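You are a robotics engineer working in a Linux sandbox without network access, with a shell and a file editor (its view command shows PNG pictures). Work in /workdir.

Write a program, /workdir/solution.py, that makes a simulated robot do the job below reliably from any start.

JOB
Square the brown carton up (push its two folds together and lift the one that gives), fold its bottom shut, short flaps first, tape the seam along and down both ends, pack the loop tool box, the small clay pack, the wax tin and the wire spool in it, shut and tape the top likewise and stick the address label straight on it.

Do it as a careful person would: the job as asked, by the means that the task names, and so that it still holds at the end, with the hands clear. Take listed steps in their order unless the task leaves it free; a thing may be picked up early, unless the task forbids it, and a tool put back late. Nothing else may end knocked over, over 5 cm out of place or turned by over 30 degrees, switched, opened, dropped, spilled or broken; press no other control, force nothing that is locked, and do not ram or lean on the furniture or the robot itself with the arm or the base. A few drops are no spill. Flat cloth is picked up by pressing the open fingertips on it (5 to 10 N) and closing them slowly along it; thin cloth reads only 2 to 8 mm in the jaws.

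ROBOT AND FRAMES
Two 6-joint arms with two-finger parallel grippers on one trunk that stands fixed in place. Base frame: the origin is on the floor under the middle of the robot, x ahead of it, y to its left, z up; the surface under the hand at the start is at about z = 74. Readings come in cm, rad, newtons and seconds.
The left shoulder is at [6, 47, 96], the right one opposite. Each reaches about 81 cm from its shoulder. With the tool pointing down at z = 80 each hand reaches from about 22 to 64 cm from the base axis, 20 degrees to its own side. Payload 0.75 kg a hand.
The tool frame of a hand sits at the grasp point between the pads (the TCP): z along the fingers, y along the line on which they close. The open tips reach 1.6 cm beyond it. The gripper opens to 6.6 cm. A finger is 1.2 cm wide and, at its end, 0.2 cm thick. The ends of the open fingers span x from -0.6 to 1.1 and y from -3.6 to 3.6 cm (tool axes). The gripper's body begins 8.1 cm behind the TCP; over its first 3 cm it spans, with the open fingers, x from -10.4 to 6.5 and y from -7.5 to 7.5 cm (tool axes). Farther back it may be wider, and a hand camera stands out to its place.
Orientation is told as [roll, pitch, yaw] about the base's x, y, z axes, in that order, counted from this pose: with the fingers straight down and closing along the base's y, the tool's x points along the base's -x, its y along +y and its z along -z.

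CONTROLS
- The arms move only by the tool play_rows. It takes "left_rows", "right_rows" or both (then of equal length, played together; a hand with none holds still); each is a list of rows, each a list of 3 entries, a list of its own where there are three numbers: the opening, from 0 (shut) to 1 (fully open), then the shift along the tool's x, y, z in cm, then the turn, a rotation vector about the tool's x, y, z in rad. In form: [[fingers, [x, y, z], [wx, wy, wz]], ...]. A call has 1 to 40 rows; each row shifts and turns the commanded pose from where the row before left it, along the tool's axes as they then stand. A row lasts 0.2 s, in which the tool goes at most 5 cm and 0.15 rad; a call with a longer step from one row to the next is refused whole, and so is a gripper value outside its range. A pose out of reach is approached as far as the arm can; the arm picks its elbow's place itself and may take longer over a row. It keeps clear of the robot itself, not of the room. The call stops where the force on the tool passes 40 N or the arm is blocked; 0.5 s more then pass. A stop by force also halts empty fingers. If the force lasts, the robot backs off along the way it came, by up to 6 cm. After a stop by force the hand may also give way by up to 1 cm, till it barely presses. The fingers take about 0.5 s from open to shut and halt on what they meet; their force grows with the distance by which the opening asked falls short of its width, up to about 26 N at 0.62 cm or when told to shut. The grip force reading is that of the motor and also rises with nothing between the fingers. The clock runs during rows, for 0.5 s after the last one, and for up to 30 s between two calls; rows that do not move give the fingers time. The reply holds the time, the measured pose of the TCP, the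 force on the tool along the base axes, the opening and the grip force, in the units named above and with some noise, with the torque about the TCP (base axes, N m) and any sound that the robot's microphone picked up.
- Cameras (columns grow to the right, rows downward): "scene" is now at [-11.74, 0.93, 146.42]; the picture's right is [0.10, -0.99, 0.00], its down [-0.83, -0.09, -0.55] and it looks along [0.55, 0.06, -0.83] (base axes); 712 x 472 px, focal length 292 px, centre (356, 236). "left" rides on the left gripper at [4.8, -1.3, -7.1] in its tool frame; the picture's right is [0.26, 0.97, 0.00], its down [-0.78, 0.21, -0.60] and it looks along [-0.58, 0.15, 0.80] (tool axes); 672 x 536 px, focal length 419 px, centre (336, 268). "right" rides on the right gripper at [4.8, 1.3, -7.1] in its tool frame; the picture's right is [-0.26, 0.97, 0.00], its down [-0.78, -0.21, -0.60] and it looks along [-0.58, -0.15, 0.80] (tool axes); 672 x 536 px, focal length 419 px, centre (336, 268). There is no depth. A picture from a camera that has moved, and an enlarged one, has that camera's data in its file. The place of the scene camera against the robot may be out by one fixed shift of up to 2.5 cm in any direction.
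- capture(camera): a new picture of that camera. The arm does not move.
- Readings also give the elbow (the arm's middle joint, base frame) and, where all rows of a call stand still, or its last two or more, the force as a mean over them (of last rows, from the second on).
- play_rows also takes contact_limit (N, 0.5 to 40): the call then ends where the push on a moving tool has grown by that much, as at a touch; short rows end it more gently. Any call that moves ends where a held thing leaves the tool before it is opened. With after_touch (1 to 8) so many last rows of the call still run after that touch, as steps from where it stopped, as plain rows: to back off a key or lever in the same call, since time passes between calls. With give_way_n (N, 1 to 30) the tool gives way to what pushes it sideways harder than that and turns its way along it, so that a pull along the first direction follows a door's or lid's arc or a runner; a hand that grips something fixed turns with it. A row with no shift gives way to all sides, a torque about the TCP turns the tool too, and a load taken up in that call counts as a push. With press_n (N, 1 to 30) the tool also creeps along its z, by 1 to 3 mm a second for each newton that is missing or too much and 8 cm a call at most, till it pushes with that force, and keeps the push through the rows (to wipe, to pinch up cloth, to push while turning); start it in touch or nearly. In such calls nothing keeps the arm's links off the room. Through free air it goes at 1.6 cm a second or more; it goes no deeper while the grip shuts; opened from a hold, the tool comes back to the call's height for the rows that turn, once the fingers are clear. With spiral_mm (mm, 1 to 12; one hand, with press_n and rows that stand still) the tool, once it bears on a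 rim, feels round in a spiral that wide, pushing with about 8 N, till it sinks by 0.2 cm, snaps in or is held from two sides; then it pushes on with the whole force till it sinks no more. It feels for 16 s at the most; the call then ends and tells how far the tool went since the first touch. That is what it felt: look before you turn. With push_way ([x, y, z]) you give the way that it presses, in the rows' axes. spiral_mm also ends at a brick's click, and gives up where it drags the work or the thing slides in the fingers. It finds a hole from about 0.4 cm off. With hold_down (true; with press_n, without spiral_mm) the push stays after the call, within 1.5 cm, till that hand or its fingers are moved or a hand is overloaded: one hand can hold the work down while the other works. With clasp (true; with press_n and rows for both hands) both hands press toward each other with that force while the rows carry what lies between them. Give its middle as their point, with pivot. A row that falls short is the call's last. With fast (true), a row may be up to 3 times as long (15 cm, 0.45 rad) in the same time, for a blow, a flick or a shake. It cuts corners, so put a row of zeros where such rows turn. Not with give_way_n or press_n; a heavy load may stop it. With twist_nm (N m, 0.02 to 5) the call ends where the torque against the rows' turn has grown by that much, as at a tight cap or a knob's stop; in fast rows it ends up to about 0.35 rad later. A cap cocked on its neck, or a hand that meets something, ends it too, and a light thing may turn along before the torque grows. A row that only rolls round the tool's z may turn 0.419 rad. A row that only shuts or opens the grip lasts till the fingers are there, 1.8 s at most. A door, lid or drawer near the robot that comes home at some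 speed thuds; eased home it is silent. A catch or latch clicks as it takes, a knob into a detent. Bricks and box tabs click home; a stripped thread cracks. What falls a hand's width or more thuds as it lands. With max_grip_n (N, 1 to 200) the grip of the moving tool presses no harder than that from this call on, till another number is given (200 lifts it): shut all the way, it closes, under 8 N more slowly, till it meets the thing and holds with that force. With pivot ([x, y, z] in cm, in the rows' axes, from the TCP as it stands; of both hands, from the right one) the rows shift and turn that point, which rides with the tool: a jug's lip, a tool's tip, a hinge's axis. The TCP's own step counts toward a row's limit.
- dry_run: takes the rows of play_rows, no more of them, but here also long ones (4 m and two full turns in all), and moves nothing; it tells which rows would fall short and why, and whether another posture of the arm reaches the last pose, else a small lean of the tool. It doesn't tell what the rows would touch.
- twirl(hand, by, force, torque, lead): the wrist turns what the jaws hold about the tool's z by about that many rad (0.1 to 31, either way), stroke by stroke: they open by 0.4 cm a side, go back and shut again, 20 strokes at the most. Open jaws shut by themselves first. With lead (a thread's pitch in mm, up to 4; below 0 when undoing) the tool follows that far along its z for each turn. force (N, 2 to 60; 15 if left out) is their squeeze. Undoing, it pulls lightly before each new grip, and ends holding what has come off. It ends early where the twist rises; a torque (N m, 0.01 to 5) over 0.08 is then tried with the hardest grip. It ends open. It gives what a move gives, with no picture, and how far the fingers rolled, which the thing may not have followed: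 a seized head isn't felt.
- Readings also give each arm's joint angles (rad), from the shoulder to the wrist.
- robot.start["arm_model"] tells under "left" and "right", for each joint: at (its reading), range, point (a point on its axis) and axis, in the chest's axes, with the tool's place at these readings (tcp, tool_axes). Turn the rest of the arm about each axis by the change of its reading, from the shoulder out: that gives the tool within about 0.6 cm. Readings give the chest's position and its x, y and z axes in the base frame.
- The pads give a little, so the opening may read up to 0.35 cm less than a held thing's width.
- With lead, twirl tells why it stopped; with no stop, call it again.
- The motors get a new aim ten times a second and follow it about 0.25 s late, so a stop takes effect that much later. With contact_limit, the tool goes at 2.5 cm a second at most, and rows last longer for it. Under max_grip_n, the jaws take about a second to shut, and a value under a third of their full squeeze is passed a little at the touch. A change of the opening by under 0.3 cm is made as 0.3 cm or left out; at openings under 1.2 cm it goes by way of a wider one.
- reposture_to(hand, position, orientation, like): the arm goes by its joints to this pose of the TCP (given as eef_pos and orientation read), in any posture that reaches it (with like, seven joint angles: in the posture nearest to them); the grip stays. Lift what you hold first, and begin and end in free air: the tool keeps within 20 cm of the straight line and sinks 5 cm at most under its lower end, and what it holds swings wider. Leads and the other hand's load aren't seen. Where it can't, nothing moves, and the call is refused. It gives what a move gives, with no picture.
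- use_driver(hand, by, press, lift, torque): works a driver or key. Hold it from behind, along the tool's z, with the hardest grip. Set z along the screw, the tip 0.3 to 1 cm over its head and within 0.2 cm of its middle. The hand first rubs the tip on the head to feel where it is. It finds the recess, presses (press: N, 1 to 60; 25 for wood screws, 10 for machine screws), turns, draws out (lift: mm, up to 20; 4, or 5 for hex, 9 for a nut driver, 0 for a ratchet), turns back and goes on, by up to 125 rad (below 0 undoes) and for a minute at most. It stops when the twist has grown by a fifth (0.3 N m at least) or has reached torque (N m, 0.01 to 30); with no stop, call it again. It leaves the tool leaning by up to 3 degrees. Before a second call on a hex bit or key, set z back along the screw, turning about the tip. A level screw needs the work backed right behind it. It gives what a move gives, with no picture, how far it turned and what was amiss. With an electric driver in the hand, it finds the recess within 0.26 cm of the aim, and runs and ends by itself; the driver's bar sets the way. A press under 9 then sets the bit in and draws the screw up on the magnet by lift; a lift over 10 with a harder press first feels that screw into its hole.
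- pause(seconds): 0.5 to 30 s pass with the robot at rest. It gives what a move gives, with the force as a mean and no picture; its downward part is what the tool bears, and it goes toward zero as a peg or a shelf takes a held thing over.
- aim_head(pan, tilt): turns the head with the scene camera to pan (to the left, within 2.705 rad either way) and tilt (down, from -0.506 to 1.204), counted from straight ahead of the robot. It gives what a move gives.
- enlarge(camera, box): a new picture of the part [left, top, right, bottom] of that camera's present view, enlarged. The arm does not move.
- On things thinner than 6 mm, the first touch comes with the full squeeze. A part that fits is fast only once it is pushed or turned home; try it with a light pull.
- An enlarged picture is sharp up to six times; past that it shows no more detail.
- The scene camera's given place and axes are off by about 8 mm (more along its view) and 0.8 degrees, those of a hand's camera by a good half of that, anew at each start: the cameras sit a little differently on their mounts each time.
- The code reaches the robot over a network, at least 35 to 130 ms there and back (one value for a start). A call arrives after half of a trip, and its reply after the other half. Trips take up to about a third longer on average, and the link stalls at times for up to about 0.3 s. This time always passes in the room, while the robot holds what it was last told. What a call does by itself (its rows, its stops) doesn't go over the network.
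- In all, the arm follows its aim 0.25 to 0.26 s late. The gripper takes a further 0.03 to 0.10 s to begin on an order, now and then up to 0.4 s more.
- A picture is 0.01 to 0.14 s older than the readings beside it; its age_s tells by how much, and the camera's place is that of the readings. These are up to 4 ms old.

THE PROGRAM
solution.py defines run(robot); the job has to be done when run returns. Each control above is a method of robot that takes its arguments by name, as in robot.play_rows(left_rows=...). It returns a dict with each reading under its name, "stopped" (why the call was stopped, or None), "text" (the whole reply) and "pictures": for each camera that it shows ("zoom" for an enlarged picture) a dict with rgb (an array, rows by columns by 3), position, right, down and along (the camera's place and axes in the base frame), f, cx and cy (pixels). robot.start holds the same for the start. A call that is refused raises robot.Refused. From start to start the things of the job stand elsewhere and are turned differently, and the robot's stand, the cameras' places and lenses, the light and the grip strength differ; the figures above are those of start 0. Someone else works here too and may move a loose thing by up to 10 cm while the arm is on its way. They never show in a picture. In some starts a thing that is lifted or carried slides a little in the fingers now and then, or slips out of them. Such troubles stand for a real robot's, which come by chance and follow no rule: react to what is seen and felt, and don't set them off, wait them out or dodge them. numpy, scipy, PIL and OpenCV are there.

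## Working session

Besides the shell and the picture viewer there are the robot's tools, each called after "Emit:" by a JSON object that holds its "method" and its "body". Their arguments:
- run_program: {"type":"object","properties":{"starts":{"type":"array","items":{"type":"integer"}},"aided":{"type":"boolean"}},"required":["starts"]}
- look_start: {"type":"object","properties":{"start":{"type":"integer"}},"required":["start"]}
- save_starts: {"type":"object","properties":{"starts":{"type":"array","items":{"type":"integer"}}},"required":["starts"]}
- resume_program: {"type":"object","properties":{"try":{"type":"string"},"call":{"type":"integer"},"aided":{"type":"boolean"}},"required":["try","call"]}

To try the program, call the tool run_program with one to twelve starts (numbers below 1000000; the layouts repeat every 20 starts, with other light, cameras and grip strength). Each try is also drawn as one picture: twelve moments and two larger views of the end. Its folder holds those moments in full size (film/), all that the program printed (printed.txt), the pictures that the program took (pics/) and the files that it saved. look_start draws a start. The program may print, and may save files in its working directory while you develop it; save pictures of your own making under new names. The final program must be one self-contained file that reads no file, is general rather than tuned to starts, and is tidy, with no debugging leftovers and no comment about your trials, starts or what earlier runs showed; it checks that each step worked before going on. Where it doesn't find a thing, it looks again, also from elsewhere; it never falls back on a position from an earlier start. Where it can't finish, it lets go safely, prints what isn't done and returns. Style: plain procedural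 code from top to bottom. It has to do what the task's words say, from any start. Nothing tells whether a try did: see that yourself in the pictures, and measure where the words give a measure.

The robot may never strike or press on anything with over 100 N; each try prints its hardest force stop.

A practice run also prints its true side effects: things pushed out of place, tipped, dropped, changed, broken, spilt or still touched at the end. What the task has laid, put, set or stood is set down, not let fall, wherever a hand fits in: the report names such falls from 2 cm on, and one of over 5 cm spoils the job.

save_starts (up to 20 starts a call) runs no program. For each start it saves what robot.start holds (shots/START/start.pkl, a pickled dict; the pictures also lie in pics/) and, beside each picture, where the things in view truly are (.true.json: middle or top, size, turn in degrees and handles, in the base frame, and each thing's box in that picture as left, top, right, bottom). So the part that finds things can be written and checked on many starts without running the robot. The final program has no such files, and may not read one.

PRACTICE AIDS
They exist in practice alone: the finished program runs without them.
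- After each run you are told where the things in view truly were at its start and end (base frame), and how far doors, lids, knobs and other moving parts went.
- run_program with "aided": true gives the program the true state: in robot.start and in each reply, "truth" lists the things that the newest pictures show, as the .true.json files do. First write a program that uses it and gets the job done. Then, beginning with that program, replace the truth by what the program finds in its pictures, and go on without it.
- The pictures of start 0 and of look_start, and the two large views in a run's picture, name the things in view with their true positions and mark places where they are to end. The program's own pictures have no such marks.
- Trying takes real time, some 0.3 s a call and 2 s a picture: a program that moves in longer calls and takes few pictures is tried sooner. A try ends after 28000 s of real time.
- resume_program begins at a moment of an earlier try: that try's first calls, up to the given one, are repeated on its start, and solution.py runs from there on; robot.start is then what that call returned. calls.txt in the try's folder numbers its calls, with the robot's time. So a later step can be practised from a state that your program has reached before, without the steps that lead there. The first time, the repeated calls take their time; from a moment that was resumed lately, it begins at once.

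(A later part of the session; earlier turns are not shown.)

```bash
cd /workdir; sed -n 1,290p dev/job.py
```

```text
from vision import *

SIDE = {'left': 1, 'right': -1}
LEFT = vec(0, 1, 0)
ABEAM = rz(8) @ LEFT
AJAR, HOLD, SEAM = 0.12, 18, 22.7
LONG_FLAP = {'left': NEAR, 'right': FAR}
BODY = (((-2.5, 2.5), (-7.5, 7.5), (-11, -7.8)), ((-10.4, -2), (-2.3, 2.3), (-13, -7.5)), ((2, 6.5), (-3, 3), (-11, -7.3)),
        ((-2.5, 2.5), (-3, 3), (-20, -11)))


# ---------------------------------------------------------------- poses and small moves

def lattice(*ranges, spacing=2.5):
    return np.stack(np.meshgrid(*[np.linspace(a, b, 1 + int(np.ceil((b - a) / spacing))) for a, b in ranges]), -1).reshape(-1, 3)


BODY_POINTS = np.vstack([lattice(*part) for part in BODY])


def hull(p, R, opening):
    """Points all over a hand."""
    fingers = [(0.25 + x * (0.85 + 0.05 * k), side * (3.3 * opening + y * (0.3 + 0.2 * k)), 1.56 - k)
               for k in range(0, 9, 2) for x in (-1, 1) for side in (-1, 1) for y in (0, 1)]
    return p + np.vstack([BODY_POINTS, fingers]) @ R.T


def placed(points, place):
    return points @ rz(place[2]).T + vec(*place[:2], TABLE)


def at(point, R, *opening):
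    """The pose that puts the fingertips at a point."""
    return (point - R @ TIP, R, *opening)


def leaning(toward, degrees, x):
    """The tool pointing down, with its wrist leant toward a side."""
    c, s = cos_sin(degrees)
    return axes(-s * np.asarray(toward) - c * UP, x=x)


def through(keys, count=5):
    """Points on the straight lines from key to key."""
    return [point for a, b in zip(keys, keys[1:]) for point in np.linspace(a, b, count + 1)[1:]]


def approach(robot, hand, p, R, opening, by):
    """Comes to a pose from a point a little off it."""
    S[hand]['grip'] = opening
    swing(robot, hand, p + by, R)
    move(robot, hand, p, step=1.5)
    settle(robot, hand)


def withdraw(robot, hand, back, up):
    shift(robot, hand, up * UP - back * S[hand]['aim'][1][:, 2])


def let_go(robot, hand):
    hold(hand, None)
    grip(robot, hand, 0.5, 3)
    withdraw(robot, hand, 7, 1)


def pinch_flap(robot, hand):
    hold(hand, 'flap', 0.1)
    grip(robot, hand, 0, 4)
    DEBUG(None, 'width', hand)
    if width(hand) > 0.75:
        raise Mishap(f'the {hand} hand has more than a flap in it')


# ---------------------------------------------------------------- looking round
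# A box is the middle of the carton's upper hinges, the direction along its seam to the left and that across it, away from the robot.

def look_for(robot, name, find, places):
    """Seeks a thing round each of some places (x, y, radius): from the head, then from a hand held high near by."""
    park(robot, *HANDS)
    for x, y, radius in places:
        if find(close_up(robot, vec(x, y, TABLE + 2), radius + 6), (x, y), radius):
            return
    for x, y, radius in places:
        hand = 'left' if y > -12 else 'right'
        swing(robot, hand, vec(np.clip(x - 18, 24, 40), y + 4 * SIDE[hand], 108), DOWN)
        shot = take(robot, hand)
        park(robot, hand)
        if find(shot, (x, y), radius):
            return
    raise Mishap(f'the {name} was not found')


def box_at(place):
    u = rz(place[YAW]) @ LEFT
    return vec(place[X], place[Y], TABLE + WALL + (FLAP if S['stance'] == 'on flaps' else 0.2)), u, np.cross(u, UP)


def find_carton(shot, shifts, free):
    """Fits the carton, starting at some shifts from where it was, with the named flaps at any angle."""
    fits = [fit_carton(shot, S['carton'] + np.r_[shift, np.zeros(6)], S['stance'], (X, Y, YAW, SKEW, *free)) for shift in shifts]
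    state, edges, brown = max(fits, key=lambda fit: fit[1] + 0.3 * fit[2])
    DEBUG(None, 'carton', state, edges, brown, shot)
    found = edges > 0.4 and brown > 0.5 and np.linalg.norm((state - S['carton'])[:2]) < 20
    if found:
        flare = FLAP * cos_sin(max(28, -state[NEAR], -state[FAR]))[1]
        S['carton'], S['things']['carton'] = state, (*state[:3], WIDTH + 1 + 2 * flare, LENGTH + 1, 0, 17.5)
    return found


def glance_at_carton(robot, *free):
    """Looks for the carton where it was, with the hands as they stand."""
    standing = S['stance'] == 'on flaps'
    return find_carton(close_up(robot, vec(*S['carton'][:2], TABLE + 9 + 6 * standing), 19 + 2 * standing), [(0, 0)], free)


def look_at_carton(robot, *free):
    park(robot, *HANDS)
    if not glance_at_carton(robot, *free):
        look_for(robot, 'carton', lambda shot, *_: find_carton(shot, [(0, 0), *6 * CORNERS], free), [(*S['carton'][:2] + vec(6, 0), 26)])
    return box_at(S['carton'])


def check_carton(robot, *free):
    if not glance_at_carton(robot, *free):
        raise Mishap('the carton is not as it should be')
    return box_at(S['carton'])


# ---------------------------------------------------------------- shutting an end

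ALL_FLAPS = (NEAR, FAR, LEFT_END, RIGHT_END)


def on_long_flap(hand, box, along, angle, tilt=None, gap=0):
    """The pose with the jaws astride a long flap: the near one for the left hand, the far one for the right.

    Angles count inward from upright; with a gap, the inner finger lies on the flap."""
    (c, u, w), k = box, SIDE[hand]
    flap, tool = (np.array(cos_sin(a)) @ [UP, k * w] for a in (angle, angle if tilt is None else tilt))
    R = axes(-np.array(cos_sin(30 if hand == 'left' else 48)) @ [tool, k * u], x=u)
    point = c - k * HALF_WIDTH * w + (0.5 + along * k) * u + (4.5 + 0.3 * gap) * flap
    return at(point - gap / 2 * R[:, 1] * np.sign(k * w @ R[:, 1]), R, gap / 6.6)


def pinch_long_flaps(robot, along, *hands):
    box = box_at(S['carton'])
    for hand in hands:
        p, R, _ = on_long_flap(hand, box, along, S['carton'][LONG_FLAP[hand]])
        approach(robot, hand, p, R, 0.6, -8 * R[:, 2])
        pinch_flap(robot, hand)


def bend_long_flaps(robot, place, along, angle):
    """Pinches both long flaps, carries the carton to a place by them, bends them alike and eases them back."""
    pinch_long_flaps(robot, along, *HANDS)
    start, goal = {hand: S['carton'][LONG_FLAP[hand]] for hand in HANDS}, box_at(place)
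    boxes = [box_at(S['carton'][:3] + t * (place - S['carton'][:3])) + np.outer((min(1, 4 * t, 4 - 4 * t), 0, 0), 0.7 * UP)
             for t in np.linspace(0, 1, 13)[1:]]
    S['carton'][:LEFT_END] = *place, 0, 0.4 * angle, 0.4 * angle
    play(robot, {hand: [on_long_flap(hand, box, along, start[hand]) for box in boxes] for hand in HANDS})
    keys = [(angle, angle, 0)] if angle > -30 else [(-28, -28, 0), (-30, -28, 3.5), (angle, -28, 3.5)]
    play(robot, {hand: [on_long_flap(hand, goal, along, *key) for key in through([(start[hand], start[hand], 0)] + keys, 12)]
                 for hand in HANDS})
    note(robot.pause(seconds=4))
    keys = [keys[-1], (0.45 * angle, 0.45 * angle, keys[-1][2])]
    play(robot, {hand: [on_long_flap(hand, goal, along, *key) for key in through(keys, 8)] for hand in HANDS})


def over_short_hinge(hand, box, inward, height, lean, gap):
    """The pose that puts the inner fingertip at a place measured from the hinge of the hand's short flap."""
    (c, u, w), k = box, SIDE[hand]
    R = leaning(k * u, max(lean, 22 * (hand == 'right')), k * w)
    point = c + k * (HALF_LENGTH - inward) * u + (height - 0.4) * UP - (3.2 if hand == 'left' else 5) * w
    return at(point + gap / 2 * R[:, 1] * np.sign(k * u @ R[:, 1]), R, gap / 6.6)


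def nip_short_flap(robot, hand, box):
    """Pushes a short flap in next to the near wall, then nips it against its wall so that it will stay level."""
    keys = [(-2.4, 5.8, 25, 6.6), (0, 5.9, 25, 6.6), (3.5, 5, 25, 6.6), (5, 2.9, 18, 6.6), (5.1, -0.9, 14, 6.6),
            (4.6, -2.1, 14, 5.8), (3.2, -2.8, 14, 4.2), (1.3, -2.8, 14, 1.35)]
    approach(robot, hand, *over_short_hinge(hand, box, *keys[0]), 6 * UP + SIDE[hand] * box[1])
    for i, j in ((0, 2), (2, 4), (4, 6), (6, 7)):
        play(robot, {hand: [over_short_hinge(hand, box, *key) for key in through(keys[i:j + 1])]})
        DEBUG(robot, f'nip {j}', hand, quiet=j != 6)


def fold_short_flaps(robot):
    """With the long flaps flared and the near one held, folds the right short flap; that hand then holds the carton for the left one."""
    box = look_at_carton(robot, *ALL_FLAPS)
    if S['stance'] == 'on bottom' and S['carton'][[NEAR, FAR]].max() < -8:
        pinch_long_flaps(robot, 4, 'left')
        play(robot, {'left': [on_long_flap('left', box, 4, angle) for angle in np.linspace(S['carton'][NEAR], -32, 6)]})
    else:
        bend_long_flaps(robot, S['station'], 4, -28)
        let_go(robot, 'right')
        box = box_at(S['station'])
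    nip_short_flap(robot, 'right', box)
    let_go(robot, 'left')
    park(robot, 'left')
    S['carton'][RIGHT_END] = 150
    box = check_carton(robot)
    nip_short_flap(robot, 'left', box)
    note(robot.pause(seconds=10))
    keys = [(1.3, -2.8, 14, 1.35), (3, -2, 14, 4.2), (3, 2, 14, 4.6), (1, 9, 14, 4.6)]
    play(robot, {hand: [over_short_hinge(hand, box, *key) for key in through(keys)] for hand in HANDS})
    S['carton'][LEFT_END:] = 85
    look_at_carton(robot, *ALL_FLAPS)
    return S['carton'][LEFT_END:].min() > 76


def press_long_flaps(robot, box):
    """Pushes both half-shut long flaps down at once, so that the carton stays where it is, and no harder than they need."""
    c, u, w = box

    def arc(hand, angle, push):
        k, (cos, sin) = SIDE[hand], cos_sin(angle)
        r = np.interp(angle, [0, 90], [6.2, 5.2])
        point = c - k * (HALF_WIDTH - r * sin + cos) * w + (r * cos + 0.6 * sin) * UP
        return *at(point, leaning(k * ABEAM, 40, -k * ABEAM)), AJAR, push * (k * cos * w - sin * UP)

    for hand in HANDS:
        approach(robot, hand, *arc(hand, 8, 0)[:3], 6 * UP - 3 * SIDE[hand] * w)
    play(robot, {hand: [arc(hand, *key) for key in through([(8, 0), (45, 3), (70, 4.5), (92, 5)], 8)] for hand in HANDS})
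    note(robot.pause(seconds=6))
    play(robot, {hand: [arc(hand, *key) for key in through([(92, 5), (60, 0), (30, 0)])] for hand in HANDS})
    for hand in HANDS:
        withdraw(robot, hand, 5, 4)


def fold_long_flaps(robot):
    """Creases the long flaps till they rest so far shut that one hand can hold both down."""
    box = look_at_carton(robot, NEAR, FAR)
    if S['carton'][[NEAR, FAR]].min() < 14:
        bend_long_flaps(robot, S['station'], 6.5, 50)
        for hand in HANDS:
            let_go(robot, hand)
        box = look_at_carton(robot, NEAR, FAR)
    press_long_flaps(robot, box)
    S['carton'][[NEAR, FAR]] = 52
    look_at_carton(robot, NEAR, FAR)
    return S['carton'][[NEAR, FAR]].min() > 38


# ---------------------------------------------------------------- moving the shut carton

def clasp(hand, place, rolled, slant, askew, gap, push=0, lift=0):
    """The pose of a hand on its end wall, for the carton rolled toward the robot by an angle from standing on its flaps.

    Both right fingertips bear on their wall and turn the carton; the left ones are a pivot."""
    u, k, (cos, sin) = rz(place[2]) @ LEFT, SIDE[hand], cos_sin(rolled)
    opening, side = np.array([(sin, -cos), (cos, sin)]) @ [np.cross(u, UP), UP]
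    middle = vec(*place[:2], TABLE + 8.7 * abs(cos) + 7.85 * sin + lift) - (3.7 if slant else 1.1) * opening + 2.8 * side
    x = -np.array(cos_sin(slant)) @ [opening, side]
    R = leaning(ABEAM, 48, -ABEAM) if hand == 'left' else axes(u - np.radians(askew) * side - 0.1 * x[2] * x, x=x)
    return *at(middle + k * (SEAM / 2 + gap + 0.55 * (k > 0)) * u, R), 1 if k < 0 else AJAR, -k * push * u


def carry_by_ends(robot, angle):
    """Clasps the carton by its ends and takes it to the station, close above the table, rolling it by an angle on the way."""
    start = {'on flaps': 0, 'lying': 90, 'on bottom': 180}[S['stance']]
    place, goal = beyond(S['carton'], 3.9 * (start == 90)), beyond(S['station'], 3 * (start + angle == 90))
    slant, askew = 55 * (start == 0), S['carton'][SKEW] * (-1 if start == 180 else 1)

    def holding(hand, share, *key):
        return clasp(hand, place + share * (goal - place), start + share * angle, slant, askew, *key)

    for hand in HANDS:
        approach(robot, hand, *holding(hand, 0, 2)[:3], 8 * UP + SIDE[hand] * box_at(place)[1])
    for keys, count in (([(0, 2, 0, 0), (0, -0.2, 0, 0), (0, -0.2, 11, 0)], 6),
                        ([(0, -0.2, 11, 0), (0.11, -0.2, 11, 1), (0.5, -0.2, 11, 1), (0.89, -0.2, 11, 1), (1, -0.2, 11, 0)], 7),
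                        ([(1, -0.2, 11, 0), (1, 0, 0, 0), (1, 2, 0, 0)], 5)):
        play(robot, {hand: [holding(hand, *key) for key in through(keys, count)] for hand in HANDS})
        DEBUG(robot, 'clasp', *HANDS, quiet=count != 7)
    play(robot, {hand: line(S[hand]['aim'], (S[hand]['aim'][0] + 8 * UP, S[hand]['aim'][1])) for hand in HANDS})


def bring_to_station(robot, *free):
    box = look_at_carton(robot, *free)
    if (np.abs(S['carton'][:3] - S['station']) > vec(2, 1.3, 3)).any():
        carry_by_ends(robot, 0)
        S['carton'][:3] = S['station']
        box = look_at_carton(robot, *free)
    return box


def find_stance(robot, *guesses):
    """Takes the best fitting of some guesses: the stance, how far beyond the station, and the angle of the flaps."""
    park(robot, *HANDS)
    shot = close_up(robot, vec(*S['station'][:2], TABLE + 9), 24)
    fits = [(*fit_carton(shot, vec(*beyond(S['station'], ahead), 0, *[flaps] * 4), stance, (X, Y, YAW)), stance)
```

```bash
cd /workdir; sed -n 291,560p dev/job.py
```

```text
            for stance, ahead, flaps in guesses]
    DEBUG(robot, 'note', 'stances', [100 * (fit[1] + 0.3 * fit[2]) for fit in fits])
    S['carton'], _, _, S['stance'] = max(fits, key=lambda fit: fit[1] + 0.3 * fit[2])
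    look_at_carton(robot)


def turn_over(robot):
    """Rolls the carton from its open flaps onto its side, and from there onto its taped bottom."""
    find_stance(robot, ('on flaps', 0, 90), ('lying', -1, 90), ('on bottom', 0, 0))
    if S['stance'] != 'on bottom':
        carry_by_ends(robot, 90)
    return S['stance'] == 'on bottom'


# ---------------------------------------------------------------- taping
# The gun's axes: x up its handle, y toward its roll, z across it. The hand grips the handle at a slant to them.

ROLLER, ROLL, GUN_LOAD = vec(-18.5, -3.17, -0.7), vec(-8.5, 2.8, -0.7), (3.8, vec(-9.1, 1.4, -2.3))
HANDLE_END, SLANT = vec(-3.2, 0, -1.3), ry(12)


def gun_facing(yaw, pitch, lean):
    c, s = cos_sin(lean)
    return rz(yaw) @ ry(pitch) @ axes([1, 0, 0], x=[0, s, c])


def gun_rising(place, slid=0):
    """The way from the gun lying on its side to the gun held upright; the table bears it till it stands on its nose."""
    handle, yaw = vec(*place[:2], TABLE + 2.3), place[2]
    path = [(handle, rz(yaw) @ DOWN)]
    for turned, pitch, lean, dx, dy in through([(-90, 90, -90, 0, 0), (-63, 50, -75, 4, -1), (-40, 20, -42, 9, -1)], 10):
        R = gun_facing(yaw + turned, pitch, lean)
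        z, p = R[2], handle + rz(yaw - 5) @ vec(dx, dy, 0)
        flat = vec(z[0], z[1], 0) / (np.hypot(z[0], z[1]) + 0.02)
        p[2] = TABLE + 0.2 - min((c - r * flat - 2.7 * np.sign(z[2]) * UP) @ z for c, r in ((ROLLER - 1.5 * UP, 1.9), (ROLL, 5.3)))
        path.append((p, R))
    return [(p + slid * R[:, 0], R @ SLANT) for p, R in path + [(path[-1][0] + vec(-3, 0, 14), gun_facing(-25, 5, -15))]]


def sight_gun(robot):
    """Brings the right hand over the gun, following it if it has been moved."""
    for _ in range(4):
        known, S['right']['grip'] = S['gun'], 0.8
        swing(robot, 'right', placed(vec(-7.3, 0, 17.3), known), rz(known[2]) @ DOWN)
        if not find_gun(take(robot, 'right'), S['things']['roll'][:2], 12):
            break
        if np.linalg.norm((S['gun'] - known)[:2]) < 1.5:
            return
    raise Mishap('the tape gun is not where it was')


def take_gun(robot):
    sight_gun(robot)
    S.setdefault('gun home', S['gun'])
    (p, R), *path, upright = gun_rising(S['gun'])
    approach(robot, 'right', p + 4 * UP, R, 0.8, 8 * UP)
    move(robot, 'right', p, step=1)
    hold('right', 'tape gun', 1.6)
    S.update(slant=ry(8), slid=0)
    grip(robot, 'right', 0, 4)
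    if width('right') > 2.9:
        hold('right', None)
        raise Mishap('the tape gun is not held by its handle')
    play(robot, {'right': path})
    S['right'].update(load=GUN_LOAD, contact=S['slant'].T @ ROLLER)
    move(robot, 'right', *upright)


def lift_gun(robot, box):
    """Raises the gun and takes it back over the carton, where the left arm is not in its way."""
    along, _, height = roller_place(box, 0)
    keys = [(SEAM + 4.2, -4, 22), (SEAM + 5.2, 1, 10), (SEAM + 4.2, 7, 0)] if along > SEAM - 3 and height < 0 else [(along, 7.5, 0)]
    for key in (keys + [(0, 8, 0), (-8, 7, -8)]) * int(along > -6):
        move(robot, 'right', *roller_pose(box, *key)[:2], step=1.5)


def return_gun(robot):
    move(robot, 'right', *gun_rising(S['gun home'], S['slid'])[-1])
    sense_gun(robot, 9)
    *path, _ = gun_rising(S['gun home'], S['slid'])
    move(robot, 'right', *path[-1])
    S['right'].update(load=None, contact=TIP)
    play(robot, {'right': path[::-1]})
    hold('right', None)
    grip(robot, 'right', 0.8, 3)
    shift(robot, 'right', 12 * UP)


def roller_pose(box, along, height, lean, ahead=0, down=0, twist=0):
    """The pose that puts the roller's axis at a place measured from the seam's right end, and its push ahead and down.

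    Twist is the angle by which the hand is turned ahead of the gun, whose handle levers the jaws open under load
    and swings a little away from the robot."""
    c, u, w = box
    R, roller = axes(w, x=np.array(cos_sin(lean)) @ [UP, u]), S['slant'] @ S['right']['contact']
    point = c + (along - SEAM / 2) * u + (height + 0.2) * UP - abs(twist) / 30 * w
    return point - R @ roller, R @ rz(twist) @ S['slant'], 0, ahead * u - down * UP


def sense_gun(robot, limit=4):
    """Sees how the gun has swung and slid in the jaws. The hand makes up for only a part of the swing, to keep within reach."""
    seen = handle_in_hand(take(robot, 'right'))
    if seen is not None:
        DEBUG(robot, 'note', 'slant', *seen, width('right') * 100)
        slant, off = np.clip(seen[0], -5, 15), np.clip(seen[1] - HANDLE_END, (-5, 0, -0.8), (2.5, 0, 0.8))
        S.update(slant=ry(np.clip(8, slant, slant + 5)), slid=-off[0])
        S['right']['contact'] = ry(-slant) @ (ROLLER + off)
    if abs(S['slid']) > limit:
        raise Mishap('the tape gun has slid in the jaws')


def pried():
    return np.clip(35 * (width('right') - 2.21), 0, 22)


def roller_place(box, twist):
    """Where the roller is: along the seam, beside it and above it."""
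    (c, u, w), (p, R) = box, pose('right')
    roller = p + R @ S['slant'].T @ rz(-twist) @ S['slant'] @ S['right']['contact']
    return np.array([u, w, UP]) @ (roller - c) + vec(SEAM / 2, 0, -0.2)


def roll_on(robot, box, keys, count=5):
    """Leads the roller from key to key, offset by what the soft arm has been straying."""
    drift = S['drift'] @ [box[1], box[2], UP]
    play(robot, {'right': [(p + drift, *more) for p, *more in (roller_pose(box, *key) for key in through(keys, count))]})


def steer(robot, box, keys):
    """Leads the roller through the air, taking up its straying at each key."""
    for a, b in zip(keys, keys[1:]):
        roll_on(robot, box, [a, b])
        S['drift'] = np.clip(S['drift'] + 0.7 * (vec(b[0], 0, b[1]) - roller_place(box, 0)), -2.5, 2.5)
    DEBUG(robot, 'tape', vec(*b))


def roll(robot, box, start, end):
    """Rolls the pressed gun along the seam in short pieces that are steered by the readings."""
    stops = np.linspace(start, end, 1 + int(np.ceil((end - start) / 2.5)))
    for piece in zip(stops, stops[1:]):
        roll_on(robot, box, [(along, 1.25, 7, 0, 13, pried()) for along in piece])
        error = vec(piece[1], 0) - roller_place(box, pried())[:2]
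        S['drift'][:2] = np.clip(S['drift'][:2] + 0.6 * error, -1.5, 1.5)
        if error[0] > 3.5:
            raise Mishap('the roller has snagged')
    DEBUG(robot, 'tape', vec(end, 1.25, 7))


def hold_seam(robot, box):
    """Holds both long flaps down with the open left hand, one finger on each."""
    c, u, w = box
    R = leaning(ABEAM, 45, -ABEAM)
    path = [at(c + 6 * u + (5.3 * cos + 0.6) * UP, R, min(1, (HALF_WIDTH - 5.3 * sin - 0.2) / 3.3))
            for cos, sin in map(cos_sin, np.linspace(40, 90, 10))]
    approach(robot, 'left', *path[0], 3 * UP)
    play(robot, {'left': [(*point, -k * 0.8 * UP) for k, point in enumerate(path)]})
    press(robot, 'left', -HOLD * UP)
    if pose('left')[0][2] > path[-1][0][2] + 1.2:
        raise Mishap('the long flaps do not go down')


def hold_far_flap(robot, box):
    """Bears on the carton with the left hand, beside the seam."""
    c, u, w = box
    side = np.array(cos_sin(55)) @ [w, u]
    approach(robot, 'left', *at(c + 6.2 * w + 9.2 * u + 1.8 * UP, leaning(side, 64, side)), 0.25, 7 * UP + 3 * u)
    shift(robot, 'left', -1.0 * UP, step=0.5)
    press(robot, 'left', -12 * UP)


def lift_left_hand(robot, way):
    press(robot, 'left', 0 * UP)
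    shift(robot, 'left', 8.5 * UP + way)


def tape_right_wall(robot, box, twist):
    """Lays tape up the right wall, from below its place, and leaves the wall at the top."""
    steer(robot, box, [(-3.2, -5, -32), (-2.25, -4.7, -32), (-1.55, -4.7, -32)])
    S['drift'][0] = 0
    roll_on(robot, box, [(-1.55, -4.7, -32, 0, 0, 0), (-1.25, -5, -32, 6, 0, 0.8 * twist), (-1.25, -4.6, -32, 6, 0, twist),
                         (-1.25, -2.3, -32, 6, 0, twist), (-1.25, 0, -32, 6, 0, twist), (-1.25, 4.2, -32, 3, 0, 0.8 * twist)], 4)
    DEBUG(robot, 'tape', 'wall')
    S['drift'][2] = 0
    roll_on(robot, box, [(-1.25, 4.2, -32, 3, 0, 0.8 * twist), (0, 4.2, -32, 0, 0, pried() / 2), (2.5, 4.2, -12, 0, 0, 0)])


def start_seam(robot, box, wall_too):
    """Begins at the right wall, or over it; then sets the roller down on the seam."""
    beside_wall = (-3.2, -5, -32) if wall_too else (-3.2, 4.2, -20)
    move(robot, 'right', *roller_pose(box, *beside_wall)[:2])
    sense_gun(robot, 1.7)
    move(robot, 'right', *roller_pose(box, *beside_wall)[:2])
    settle(robot, 'right')
    S['drift'], S['right']['trim'] = np.zeros(3), np.zeros(6)
    if wall_too:
        tape_right_wall(robot, box, 14 + S['attempt'])
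    move(robot, 'right', *roller_pose(box, 2.5, 4.2, 7)[:2], step=1)
    sense_gun(robot)
    roll_on(robot, box, [(2.5, 4.2, 7, 0, 0, 0), (2, 3, 7, 0, 0, pried()), (2, 1.25, 7, 0, 13, pried())])
    DEBUG(robot, 'tape', 'down')


def tape_left_wall(robot, box, twist):
    """Takes the tape round the left edge through the air, lays it down the wall and tips the gun back onto its blade."""
    wall, lean, S['drift'][0] = SEAM + 1.25, 55, 0
    roll_on(robot, box, [(SEAM - 0.5, 1.25, 7, 0, 13), (SEAM + 0.3, 2.3, 18, 0, 0)])
    sense_gun(robot)
    roll_on(robot, box, [(SEAM + 0.3, 2.3, 18), (SEAM + 1.5, 1.6, 36)])
    steer(robot, box, [(SEAM + 1.5, 1.6, 36), (wall + 0.9, 0.3, 47), (wall + 0.7, -1.3, lean - 2), (wall + 0.5, -1.7, lean)])
    press(robot, 'left', -HOLD * UP, 3)
    keys = [(wall + 0.5, -1.7, lean, 0, 0, 0), (wall, -1.4, lean, -5, 0, 0.8 * twist), (wall, -3.2, lean, -5, 0, twist),
            (wall, -5.4, lean, -5, 0, twist)]
    roll_on(robot, box, keys)
    DEBUG(robot, 'tape', 'wall')
    roll_on(robot, box, [keys[-1], (wall + 0.1, -5.4, lean - 6, -3, 0, 0.7 * twist), (wall + 0.3, -5.2, 32, -2, 0, -8)], 8)
    DEBUG(robot, 'tape', 'cut')


def taped_parts(robot):
    """Looks for tape along the seam from the head, and on the left and the right wall from the hands."""
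    c, u, w = look_at_carton(robot, NEAR, FAR)
    seen = [shows_tape(close_up(robot, c, 15), c + np.outer(np.linspace(-10, 10, 9), u) + 0.2 * UP, w)]
    for hand in HANDS:
        out = SIDE[hand] * u
        S[hand]['grip'] = 1
        swing(robot, hand, c + 21 * out + 6 * UP, leaning(out, 25, out))
        shot = take(robot, hand)
        seen.append(shows_tape(shot, c + SEAM / 2 * out - np.outer((1.2, 3, 5), UP), w))
        DEBUG(robot, 'picture', shot)
        park(robot, hand)
    return seen


def tape_seam(robot):
    """Runs the gun over the carton, each time a little to another side; done when the tape is seen all the way."""
    taped = taped_parts(robot) if S['attempt'] else [False] * 3
    if all(taped):
        S['carton'][NEAR:] = 90
        return True
    if S['attempt']:
        look_for_gun(robot)
    hold_seam(robot, bring_to_station(robot, NEAR, FAR))
    S['carton'][NEAR:] = 90
    box = c, u, w = check_carton(robot)
    c += (0, -0.6, 0.6)[S['attempt'] % 3] * w
    take_gun(robot)
    start_seam(robot, box, not taped[2])
    roll(robot, box, 2, 9)
    c[2] += np.clip(roller_place(box, pried())[2] - 1.2, -1, 1)
    lift_left_hand(robot, 5 * u)
    hold_far_flap(robot, box)
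    roll(robot, box, 9, SEAM - 0.5)
    tape_left_wall(robot, box, -17 - S['attempt'])
    lift_gun(robot, box)
    lift_left_hand(robot, w)
    park(robot, 'left')
    return_gun(robot)
    return False


def look_for_gun(robot):
    last = [(*S['things']['roll'][:2], 14)] if 'roll' in S['things'] else []
    look_for(robot, 'tape gun', find_gun, last + [(53, -45, 13), (50, -45, 24)])


def DEBUG(robot, *a, **k): pass
```

```bash
cd /workdir; cat dev/front.py
```

```text
from job import *


# ---------------------------------------------------------------- surveying the table

def look_for_item(robot, name):
    last = [(*S['things'][name][:2], 13)] if name in S['things'] else []
    look_for(robot, name, lambda shot, *where: find_item(shot, name, *where), last + [(43, 21, 23), (42, 45, 22), (42, -20, 22)])


def look_for_label(robot):
    last = [(*S['things']['label'][:2], 12)] if 'label' in S['things'] else []
    look_for(robot, 'label', find_label, last + [(53, 16, 14), (48, 20, 24)])


def note_flat(place):
    S['flat'], S['things']['carton'] = place, (*place, LENGTH + WIDTH, WALL + 2 * FLAP, 0, 1.2)


def get_bearings(robot):
    note_flat(calibrate(robot))
    S['overview'] = take(robot, 'scene')
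    S['edge'] = table_edge(S['overview'])
    S['station'] = vec(np.clip(S['edge'] + 6.5, 33.5, 37), -10.4, 13.5)
    return True


def survey(robot):
    look_for_gun(robot)
    look_for_label(robot)
    shot = close_up(robot, vec(45, 25, TABLE), 29)
    find_tub(shot, (46, 45), 14)
    for name in ITEMS:
        if not find_item(shot, name, (43, 21), 23):
            look_for_item(robot, name)
    plan_room()
    return True


# ---------------------------------------------------------------- picking the items
# The style of a grasp is the tool's lean along the item, its tilt across it and how far from the middle it grips.

USUAL = (16, 0, 0)


def in_hand(place, lean, tilt, slide):
    """The tool's pose on an item that lies at a place."""
    R = rz(place[2]) @ rx(tilt) @ leaning(vec(1, 0, 0), lean, vec(1, 0, 0))
    return at(placed(vec(slide - lean / 50, 0, 0.9 + abs(tilt) / 30), place), R)


def item_place(name):
    return vec(*S['things'][name][:3])


def item_opening(name, play=2.2):
    return min(1, (ITEMS[name][0][1] + play) / 6.6)


def over_item(p, R):
    """The pose from which the hand's camera sees the item that the given pose would grip."""
    return p + 11.5 * UP + 6 * unit(R[:, 0] * vec(1, 1, 0)), R


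def grasp_merit(name, place, style):
    """Above zero where the left hand can reach an item at a place and fits in there."""
    p, R = in_hand(place, *style)
    reach = ease('left', [(p, R), (p + 9 * UP, R), over_item(p, R)])
    if reach < 0:
        return reach - 5
    points = hull(p, R, item_opening(name))
    room = min(clearance(points, others(name)), points[:len(BODY_POINTS), 2].min() - TABLE)
    return min(room, 12 * reach, 1.8) + 0.1 * reach


def best_grasp(name, place, styles):
    """The merit, the place with the yaw that the hand takes, and the style of the best grasp."""
    turned = [place + vec(0, 0, angle) for angle in range(0, 360, 20 if ITEMS[name][0][2] else 180)]
    choices = [(grasp_merit(name, place, style), place, style) for place in turned for style in styles]
    return max(choices, key=lambda choice: choice[0] - np.abs(np.subtract(choice[2], USUAL)) @ vec(0.004, 0.025, 0.06))


def all_styles(name):
    spare = (ITEMS[name][0][0] - ITEMS[name][0][1]) / 2.1
    return [(lean, tilt, slide) for lean in (-25, -12, 0, 16, 30, 42, 52) for tilt in (-14, 0, 14)
            for slide in {-spare, -spare / 2, 0, spare / 2, spare}]


def sight_item(robot, name, styles):
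    """Brings the left hand over an item, following it if it has been moved; gives its place and the style of the grasp."""
    for _ in range(4):
        merit, known, style = best_grasp(name, item_place(name), styles)
        DEBUG(robot, 'grasp', name, known, merit, style)
        if merit < 0:
            break
        p, R = over_item(*in_hand(known, *style))
        S['left']['grip'] = item_opening(name)
        swing(robot, 'left', p + 7 * UP, R)
        move(robot, 'left', p)
        if not find_item(take(robot, 'left'), name, known, 12):
            look_for_item(robot, name)
        elif np.linalg.norm((item_place(name) - known)[:2]) < 1.5:
            place = item_place(name)
            place[2] = known[2] + (0 if ITEMS[name][0][2] else (place[2] - known[2] + 90) % 180 - 90)
            return place, style
    raise Mishap(f'the {name} lies where it cannot be gripped')


def pick(robot, name, styles):
    place, style = S['grasp'] = sight_item(robot, name, styles)
    p, R = in_hand(place, *style)
    move(robot, 'left', p + 10 * UP, R)
    move(robot, 'left', p + 4.5 * UP)
    settle(robot, 'left')
    shot = take(robot, 'left')
    there = covered(shot, item_colour(shot, name), [solid(S['things'][name], ITEMS[name][2])])[1]
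    DEBUG(robot, 'item', name + ' there', there, shot)
    if there < 0.05:
        raise Mishap(f'the {name} has been moved')
    move(robot, 'left', p, step=0.7)
    settle(robot, 'left', within=0.25, times=1)
    hold('left', name, 2)
    grip(robot, 'left', 0, 7, max_grip_n=12)
    DEBUG(None, 'width', 'left')
    if width('left') > ITEMS[name][0][1] + 0.7:
        hold('left', None)
        raise Mishap(f'the {name} is not held squarely')
    shift(robot, 'left', 5 * UP, step=1)


def release(robot, name):
    hold('left', None)
    grip(robot, 'left', item_opening(name, 1.3), 4, max_grip_n=200)


def set_down(robot, name, place, style, lift):
    """Carries the held item to a place, at least so high, and lets it go there."""
    p, R = in_hand(place, *style)
    shift(robot, 'left', max(0, p[2] + lift - S['left']['aim'][0][2]) * UP)
    swing(robot, 'left', p + lift * UP, R)
    move(robot, 'left', p + 1.5 * UP)
    settle(robot, 'left')
    move(robot, 'left', p - 0.15 * UP, step=0.4)
    S['things'][name] = (*place, *ITEMS[name][0])
    release(robot, name)
    shift(robot, 'left', 18 * UP)


# ---------------------------------------------------------------- making room

def packing_station():
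    return S['station'] + vec(0, 3, -6.5)


def packing_merit(name, place):
    """The merit of the usual grasp when the carton stands ready to be packed."""
    present, S['things']['carton'] = S['things']['carton'], (*packing_station(), 23, 23, 0, 17.5)
    merit = best_grasp(name, place, [USUAL])[0]
    S['things']['carton'] = present
    return merit


def out_of_the_way(thing):
    """How far a thing keeps from the room that the work on the carton needs."""
    return np.maximum(beside(S['room'], thing), S['room'][:, 2] - TABLE - thing[6]).min()


def free_place(name, start, style):
    """A place near by, out of the way of the work, where a held item can be set down and taken again."""
    size, choices = ITEMS[name][0], []
    footprint = solid((0, 0, 0, *size)) - TABLE * UP if size[2] else lattice(*np.outer((*size[:2], 0), (-0.5, 0.5)), spacing=1.5)
    tub = S['things'].get('tub', (46, 37))
    for place in lattice((S['edge'] + 4, 58), (12, tub[1] + 2), (0, 0), spacing=2):
        for place in place + np.outer(range(0, 180, 180 if size[2] else 20), UP):
            points = placed(footprint, place)
            room = min(clearance(points, others(name)), points[:, 0].min() - S['edge'] + 1, out_of_the_way((*place, *size)) + 0.8)
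            if room > 1.8 and (place[0] < tub[0] or place[1] < tub[1] - 9):
                choices.append((min(room, 4) - 0.04 * np.linalg.norm((place - start)[:2]), place))
    for _, place in sorted(choices, key=first, reverse=True):
        merit, place, _ = best_grasp(name, place, [style])
        if min(merit, packing_merit(name, place)) > 0.9:
            return place
    return start


def shift_item(robot, name):
    pick(robot, name, all_styles(name))
    start, style = S['grasp']
    goal = free_place(name, start, style)
    DEBUG(robot, 'goal', name, goal)
    room = min(clearance(np.vstack([solid((*place, *ITEMS[name][0])), hull(*in_hand(place, *style), 1)]) + 5 * UP, others(name))
               for place in np.linspace(start, goal, 12))
    set_down(robot, name, goal, style, 5 if room > 0.8 else 13)


def make_room(robot):
    """Sets aside an item that is in the way, or that the hand could not take later; done when there is none."""
    park(robot, *HANDS)
    shot = close_up(robot, vec(45, 28, TABLE), 32)
    for name in ITEMS:
        if not find_item(shot, name, item_place(name), 12):
            look_for_item(robot, name)
    misplaced = [name for name in ITEMS if out_of_the_way(S['things'][name]) < 0.5 or packing_merit(name, item_place(name)) < 0.4]
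    if misplaced:
        shift_item(robot, max(misplaced, key=lambda name: best_grasp(name, item_place(name), all_styles(name))[0]))
    return not misplaced


# ---------------------------------------------------------------- squaring the carton

def at_left_fold(flat, gap, height, lean, push=0):
    e = rz(flat[2])[:, 0]
    return *at(placed(vec(-18.5 - gap, 0, height), flat), leaning(-e, lean, e)), 0.75, push * e


def at_right_fold(flat, angle, gap, below, push=0):
    e, (c, s) = rz(flat[2])[:, 0], cos_sin(angle)
    return *at(placed(vec(4.1 + 15 * c + gap, 0, 15 * s - below), flat), leaning(e, 4, e)), 0.75, -push * e


def squaring_room(flat):
    """Points that the carton and the hands come to as it is squared."""
    sheet = lattice((-18.7, 18.7), (-12.6, 12.6), (0, 0))
    wall = lattice((0, 10.6), (-12.6, 12.6), (0, 0)) @ [(-1, 0, 0.95), (0, 1, 0), UP] - vec(18.7, 0, 0)
    hands = [at_left_fold(flat, 1.3, 0, 20), at_left_fold(flat, 0.5, 0.2, 38), at_right_fold(flat, 0, 1.3, 0)]
    return np.vstack([placed(np.vstack([sheet, wall]), flat)] + [hull(*pose[:3]) for pose in hands])


def plan_room():
    """Chooses where the flat carton is to be squared, as far from the items as the gun and the feeder allow."""
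    def merit(flat):
        room = clearance(squaring_room(flat), others('carton', *ITEMS))
        return 3 * min(room, 2) - 0.25 * abs(flat[1] + 18) - 0.4 * (flat[0] - near) - 0.1 * abs(flat[2] + 82)

    near = max(37.5, S['edge'] + 9)
    S['goal'] = max(lattice((near, near + 4), (-23, -9), (-20, -14), spacing=1) * vec(1, 1, 5), key=merit)
    sheet = lattice((-18.7, 18.7), (-12.6, 12.6), (0, 0))
    S['room'] = np.vstack([squaring_room(S['goal']), placed(lattice((-11, 11), (-14, 19), (0, 0)), S['station'])]
                          + [placed(sheet, place) for place in np.linspace(S['flat'], S['goal'], 5)[1:]])
    DEBUG(None, 'goal', 'flat', S['flat'], S['goal'], merit(S['goal']))


def slide_flat(robot):
    """Drags the flat carton to its goal under the right hand's fingertips; it turns only while it slides."""
    def pressing(place, height, push):
        return *at(placed(vec(1, 0, height), place), rz(place[2] + 90) @ DOWN), 1, -push * UP

    for attempt in range(6):
        park(robot, *HANDS)
        note_flat(find_flat(robot, S['flat']))
        DEBUG(robot, 'goal', 'flat is', S['flat'])
        flat, goal = S['flat'], S['goal']
        if (np.abs(flat - goal) < vec(1, 1, 4) * (1 + attempt // 3)).all():
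            return
        approach(robot, 'right', *pressing(flat, 3, 0)[:3], 12 * UP)
        play(robot, {'right': [pressing(flat, *key) for key in through([(3, 0), (0.9, 0), (0.9, 12)])]})
        strokes = 1 + int(abs(goal[2] - flat[2]) / 20)
        play(robot, {'right': [pressing(flat + (goal - flat) * t - vec(3, 0, 0) * np.sin(np.pi * strokes * t) ** 2, 0.9, 12)
                               for t in np.linspace(0, 1, 10 + 10 * strokes)]})
        DEBUG(robot, 'dragged', 'right', quiet=True)
        play(robot, {'right': [pressing(goal, *key) for key in through([(0.9, 12), (0.9, 0), (12, 0)])]})
    raise Mishap('the flat carton could not be brought to a free place')


def push_open(robot, start, squeeze):
    """Pushes the folds together and lifts the right one, from an angle till the walls are past upright."""
    def both(keys, count):
        keys = through(keys, count)
        play(robot, {'left': [at_left_fold(flat, gap + (lean - 20) / 45, height + (lean - 20) / 70, lean, push)
                              for _, gap, _, height, lean, push in keys],
                     'right': [at_right_fold(flat, angle, gap, below, push) for angle, gap, below, _, _, push in keys]})

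    flat, angle = S['flat'], max(35, start + 15)
    approach(robot, 'left', *at_left_fold(flat, 1.4, 1.2, 20)[:3], 13 * UP)
    approach(robot, 'right', *at_right_fold(flat, start, 1.4, -1.2)[:3], 13 * UP)
    squeezed, lifted = (start + 2, 0, 0.6, -0.05, 20, squeeze), (angle, 0, 0.6, -0.05, 20, 10)
    both([(start, 1.4, -1.2, 1.2, 20, 0), (start, 1.4, 0.2, -0.05, 20, 0), (start, 0, 0.2, -0.05, 20, 0), squeezed], 5)
    DEBUG(robot, 'squeezed', *HANDS, quiet=True)
    both([squeezed, (start + 10, *squeezed[1:]), lifted], 8)
    DEBUG(robot, 'lifted', *HANDS, quiet=True)
    span = np.linalg.norm(at_right_fold(flat, angle, 0, 0.6)[0] - at_left_fold(flat, 0, 0, 4)[0])
    if np.linalg.norm(tip('right') - tip('left')) > span + 1.2:
        both([lifted, (start, 0, 0.2, -0.05, 20, 8), (start, 1.5, 0, 0, 20, 0), (start, 1.5, -14, 14, 20, 0)], 6)
        raise Mishap('the fold has not given')
    both([lifted, (angle + 20, 0, 1.3, -0.05, 38, 5), (angle + 40, 0, 1.5, -0.05, 38, 3), (100, 0, 1.5, -0.05, 38, 3)], 8)
    DEBUG(robot, 'upright', *HANDS, quiet=True)


def overbend(robot):
    """With the right fingers on the upper right fold, leans the walls far over to the left and eases them back."""
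    e = rz(S['flat'][2])[:, 0]
    R = leaning(-e, 22, e)

    def on_fold(angle, gap, below):
        c, s = cos_sin(angle)
        return placed(vec(3.5 + 15 * c + gap, 0, 15 * s + 0.6 - below), S['flat']) - R @ vec(-0.4, 0, 0.3), R, 0.75, np.zeros(3)

    play(robot, {'right': line(S['right']['aim'], on_fold(103, 0, 1)[:2], 0.5, 0.06)})
    S['left']['push'] = np.zeros(3)
    shift(robot, 'left', 7 * UP - 5 * e)
    shift(robot, 'left', 14 * UP - 8 * e)
    play(robot, {'right': [on_fold(*key) for key in through([(103, 0, 1), (135, 0, 0.6), (130, 0.3, 0), (100, 0.3, 0), (68, 0.3, 0)], 7)]})
    shift(robot, 'right', 3 * e + 12 * UP)


def work_creases(robot, start):
    """With the upper right fold between the open jaws, leans the walls over as far as they go, so that they come to rest square."""
    e, n = rz(S['flat'][2])[:, :2].T

    def astride(angle, beside, below):
        lean, gap = np.interp(angle, [100, 144], [36, 15]), 3.5
        (c, s), (_, top), (_, side) = cos_sin(angle), cos_sin(angle + lean), cos_sin(lean)
        point = vec(3.7 + 15 * c + beside, 0, 15 * s + 0.45 - below) - gap / 2 / s * vec(top + side * c, 0, side * s)
        return at(placed(point, S['flat']), leaning(e, lean, -n), gap / 6.6)

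    approach(robot, 'right', *astride(start, 1.5, -1.2), 6 * UP)
    keys = [(start, 1.5, -1.2), (start + 5, 0, -0.7), (100, 0, -0.6), (120, 0, 0), (144, 0, 0.1)]
    play(robot, {'right': [astride(*key) for key in through(keys, 8)]})
    DEBUG(robot, 'pressed', 'right')
    note(robot.pause(seconds=3))
    play(robot, {'right': [astride(*key) for key in through([keys[-1], (120, 0, -0.2), (90, 0.5, -0.7), (90, 3, -7)], 7)]})


def wall_angle(robot):
    """Looks at the lying carton; gives the angle to which its walls have risen."""
    def offset(skew):
        return 7.5 + HALF_WIDTH * cos_sin(skew)[1]

    park(robot, *HANDS)
    shot = close_up(robot, vec(*S['flat'][:2], TABLE + 6), 27)
    guesses = [vec(*beyond(S['flat'], -offset(skew)) + vec(0, 0, 90), skew, 0, 0, 0, 0) for skew in (-80, -55, -15)]
    S['carton'], edges, brown = max((fit_carton(shot, guess, 'lying', range(4)) for guess in guesses), key=lambda fit: fit[1] + fit[2])
    DEBUG(robot, 'carton', S['carton'], edges, brown, shot)
    note_flat(beyond(S['carton'][:3] - vec(0, 0, 90), offset(S['carton'][SKEW])))
    return 90 + S['carton'][SKEW]


def square_up(robot):
    """Opens the carton, or goes on bending its creases; done when it rests square."""
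    angle = wall_angle(robot) if S['attempt'] else 0
    if angle < 10:
        slide_flat(robot)
        push_open(robot, 0, (20, 24, 17, 27)[S['attempt'] % 4])
        overbend(robot)
    elif angle < 55:
        push_open(robot, angle, 5)
        overbend(robot)
    elif angle < 83:
        work_creases(robot, angle)
    return angle >= 83


def stand_up(robot):
    """Takes the lying carton by its upper near flap and stands it on its other end."""
    if S['attempt']:
        find_stance(robot, ('lying', 4, 0), ('on flaps', 3, 0))
    if S['stance'] == 'on flaps':
        return True
    look_at_carton(robot)
    e, n = rz(S['carton'][YAW] - 90)[:, :2].T
    hinge = carton_panels(S['carton'], 'lying')[3, 0] - WALL / 2 * n
    lean = turn(-np.radians(15) * e)
    start, R = hinge - 5.6 * lean @ n + 1.5 * e, lean @ axes(rz(10) @ n, x=e)
    place = S['station'] + vec(3, -2.5, 1.5)
    goal, yaw = placed(vec(7.5, -1.5, 25), place), place[YAW] - S['carton'][YAW]
    approach(robot, 'right', start - 7 * R[:, 2] - 1.6 * UP, R, 0.9, 9.6 * UP)
    move(robot, 'right', start, step=1)
    settle(robot, 'right')
    pinch_flap(robot, 'right')
    play(robot, {'right': [(start + (goal - start) * t + 9 * np.sin(np.pi * t ** 0.7) * UP, rz(yaw * t) @ turn(-np.radians(75) * t * e) @ R)
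                           for t in np.linspace(0, 1, 25)[1:]]})
    shift(robot, 'right', -2.2 * UP, step=0.5)
    let_go(robot, 'right')
    S['stance'], S['carton'] = 'on flaps', vec(*place, -5, 0, 0, 0, 0)
    look_at_carton(robot, NEAR, FAR)
    return True
```

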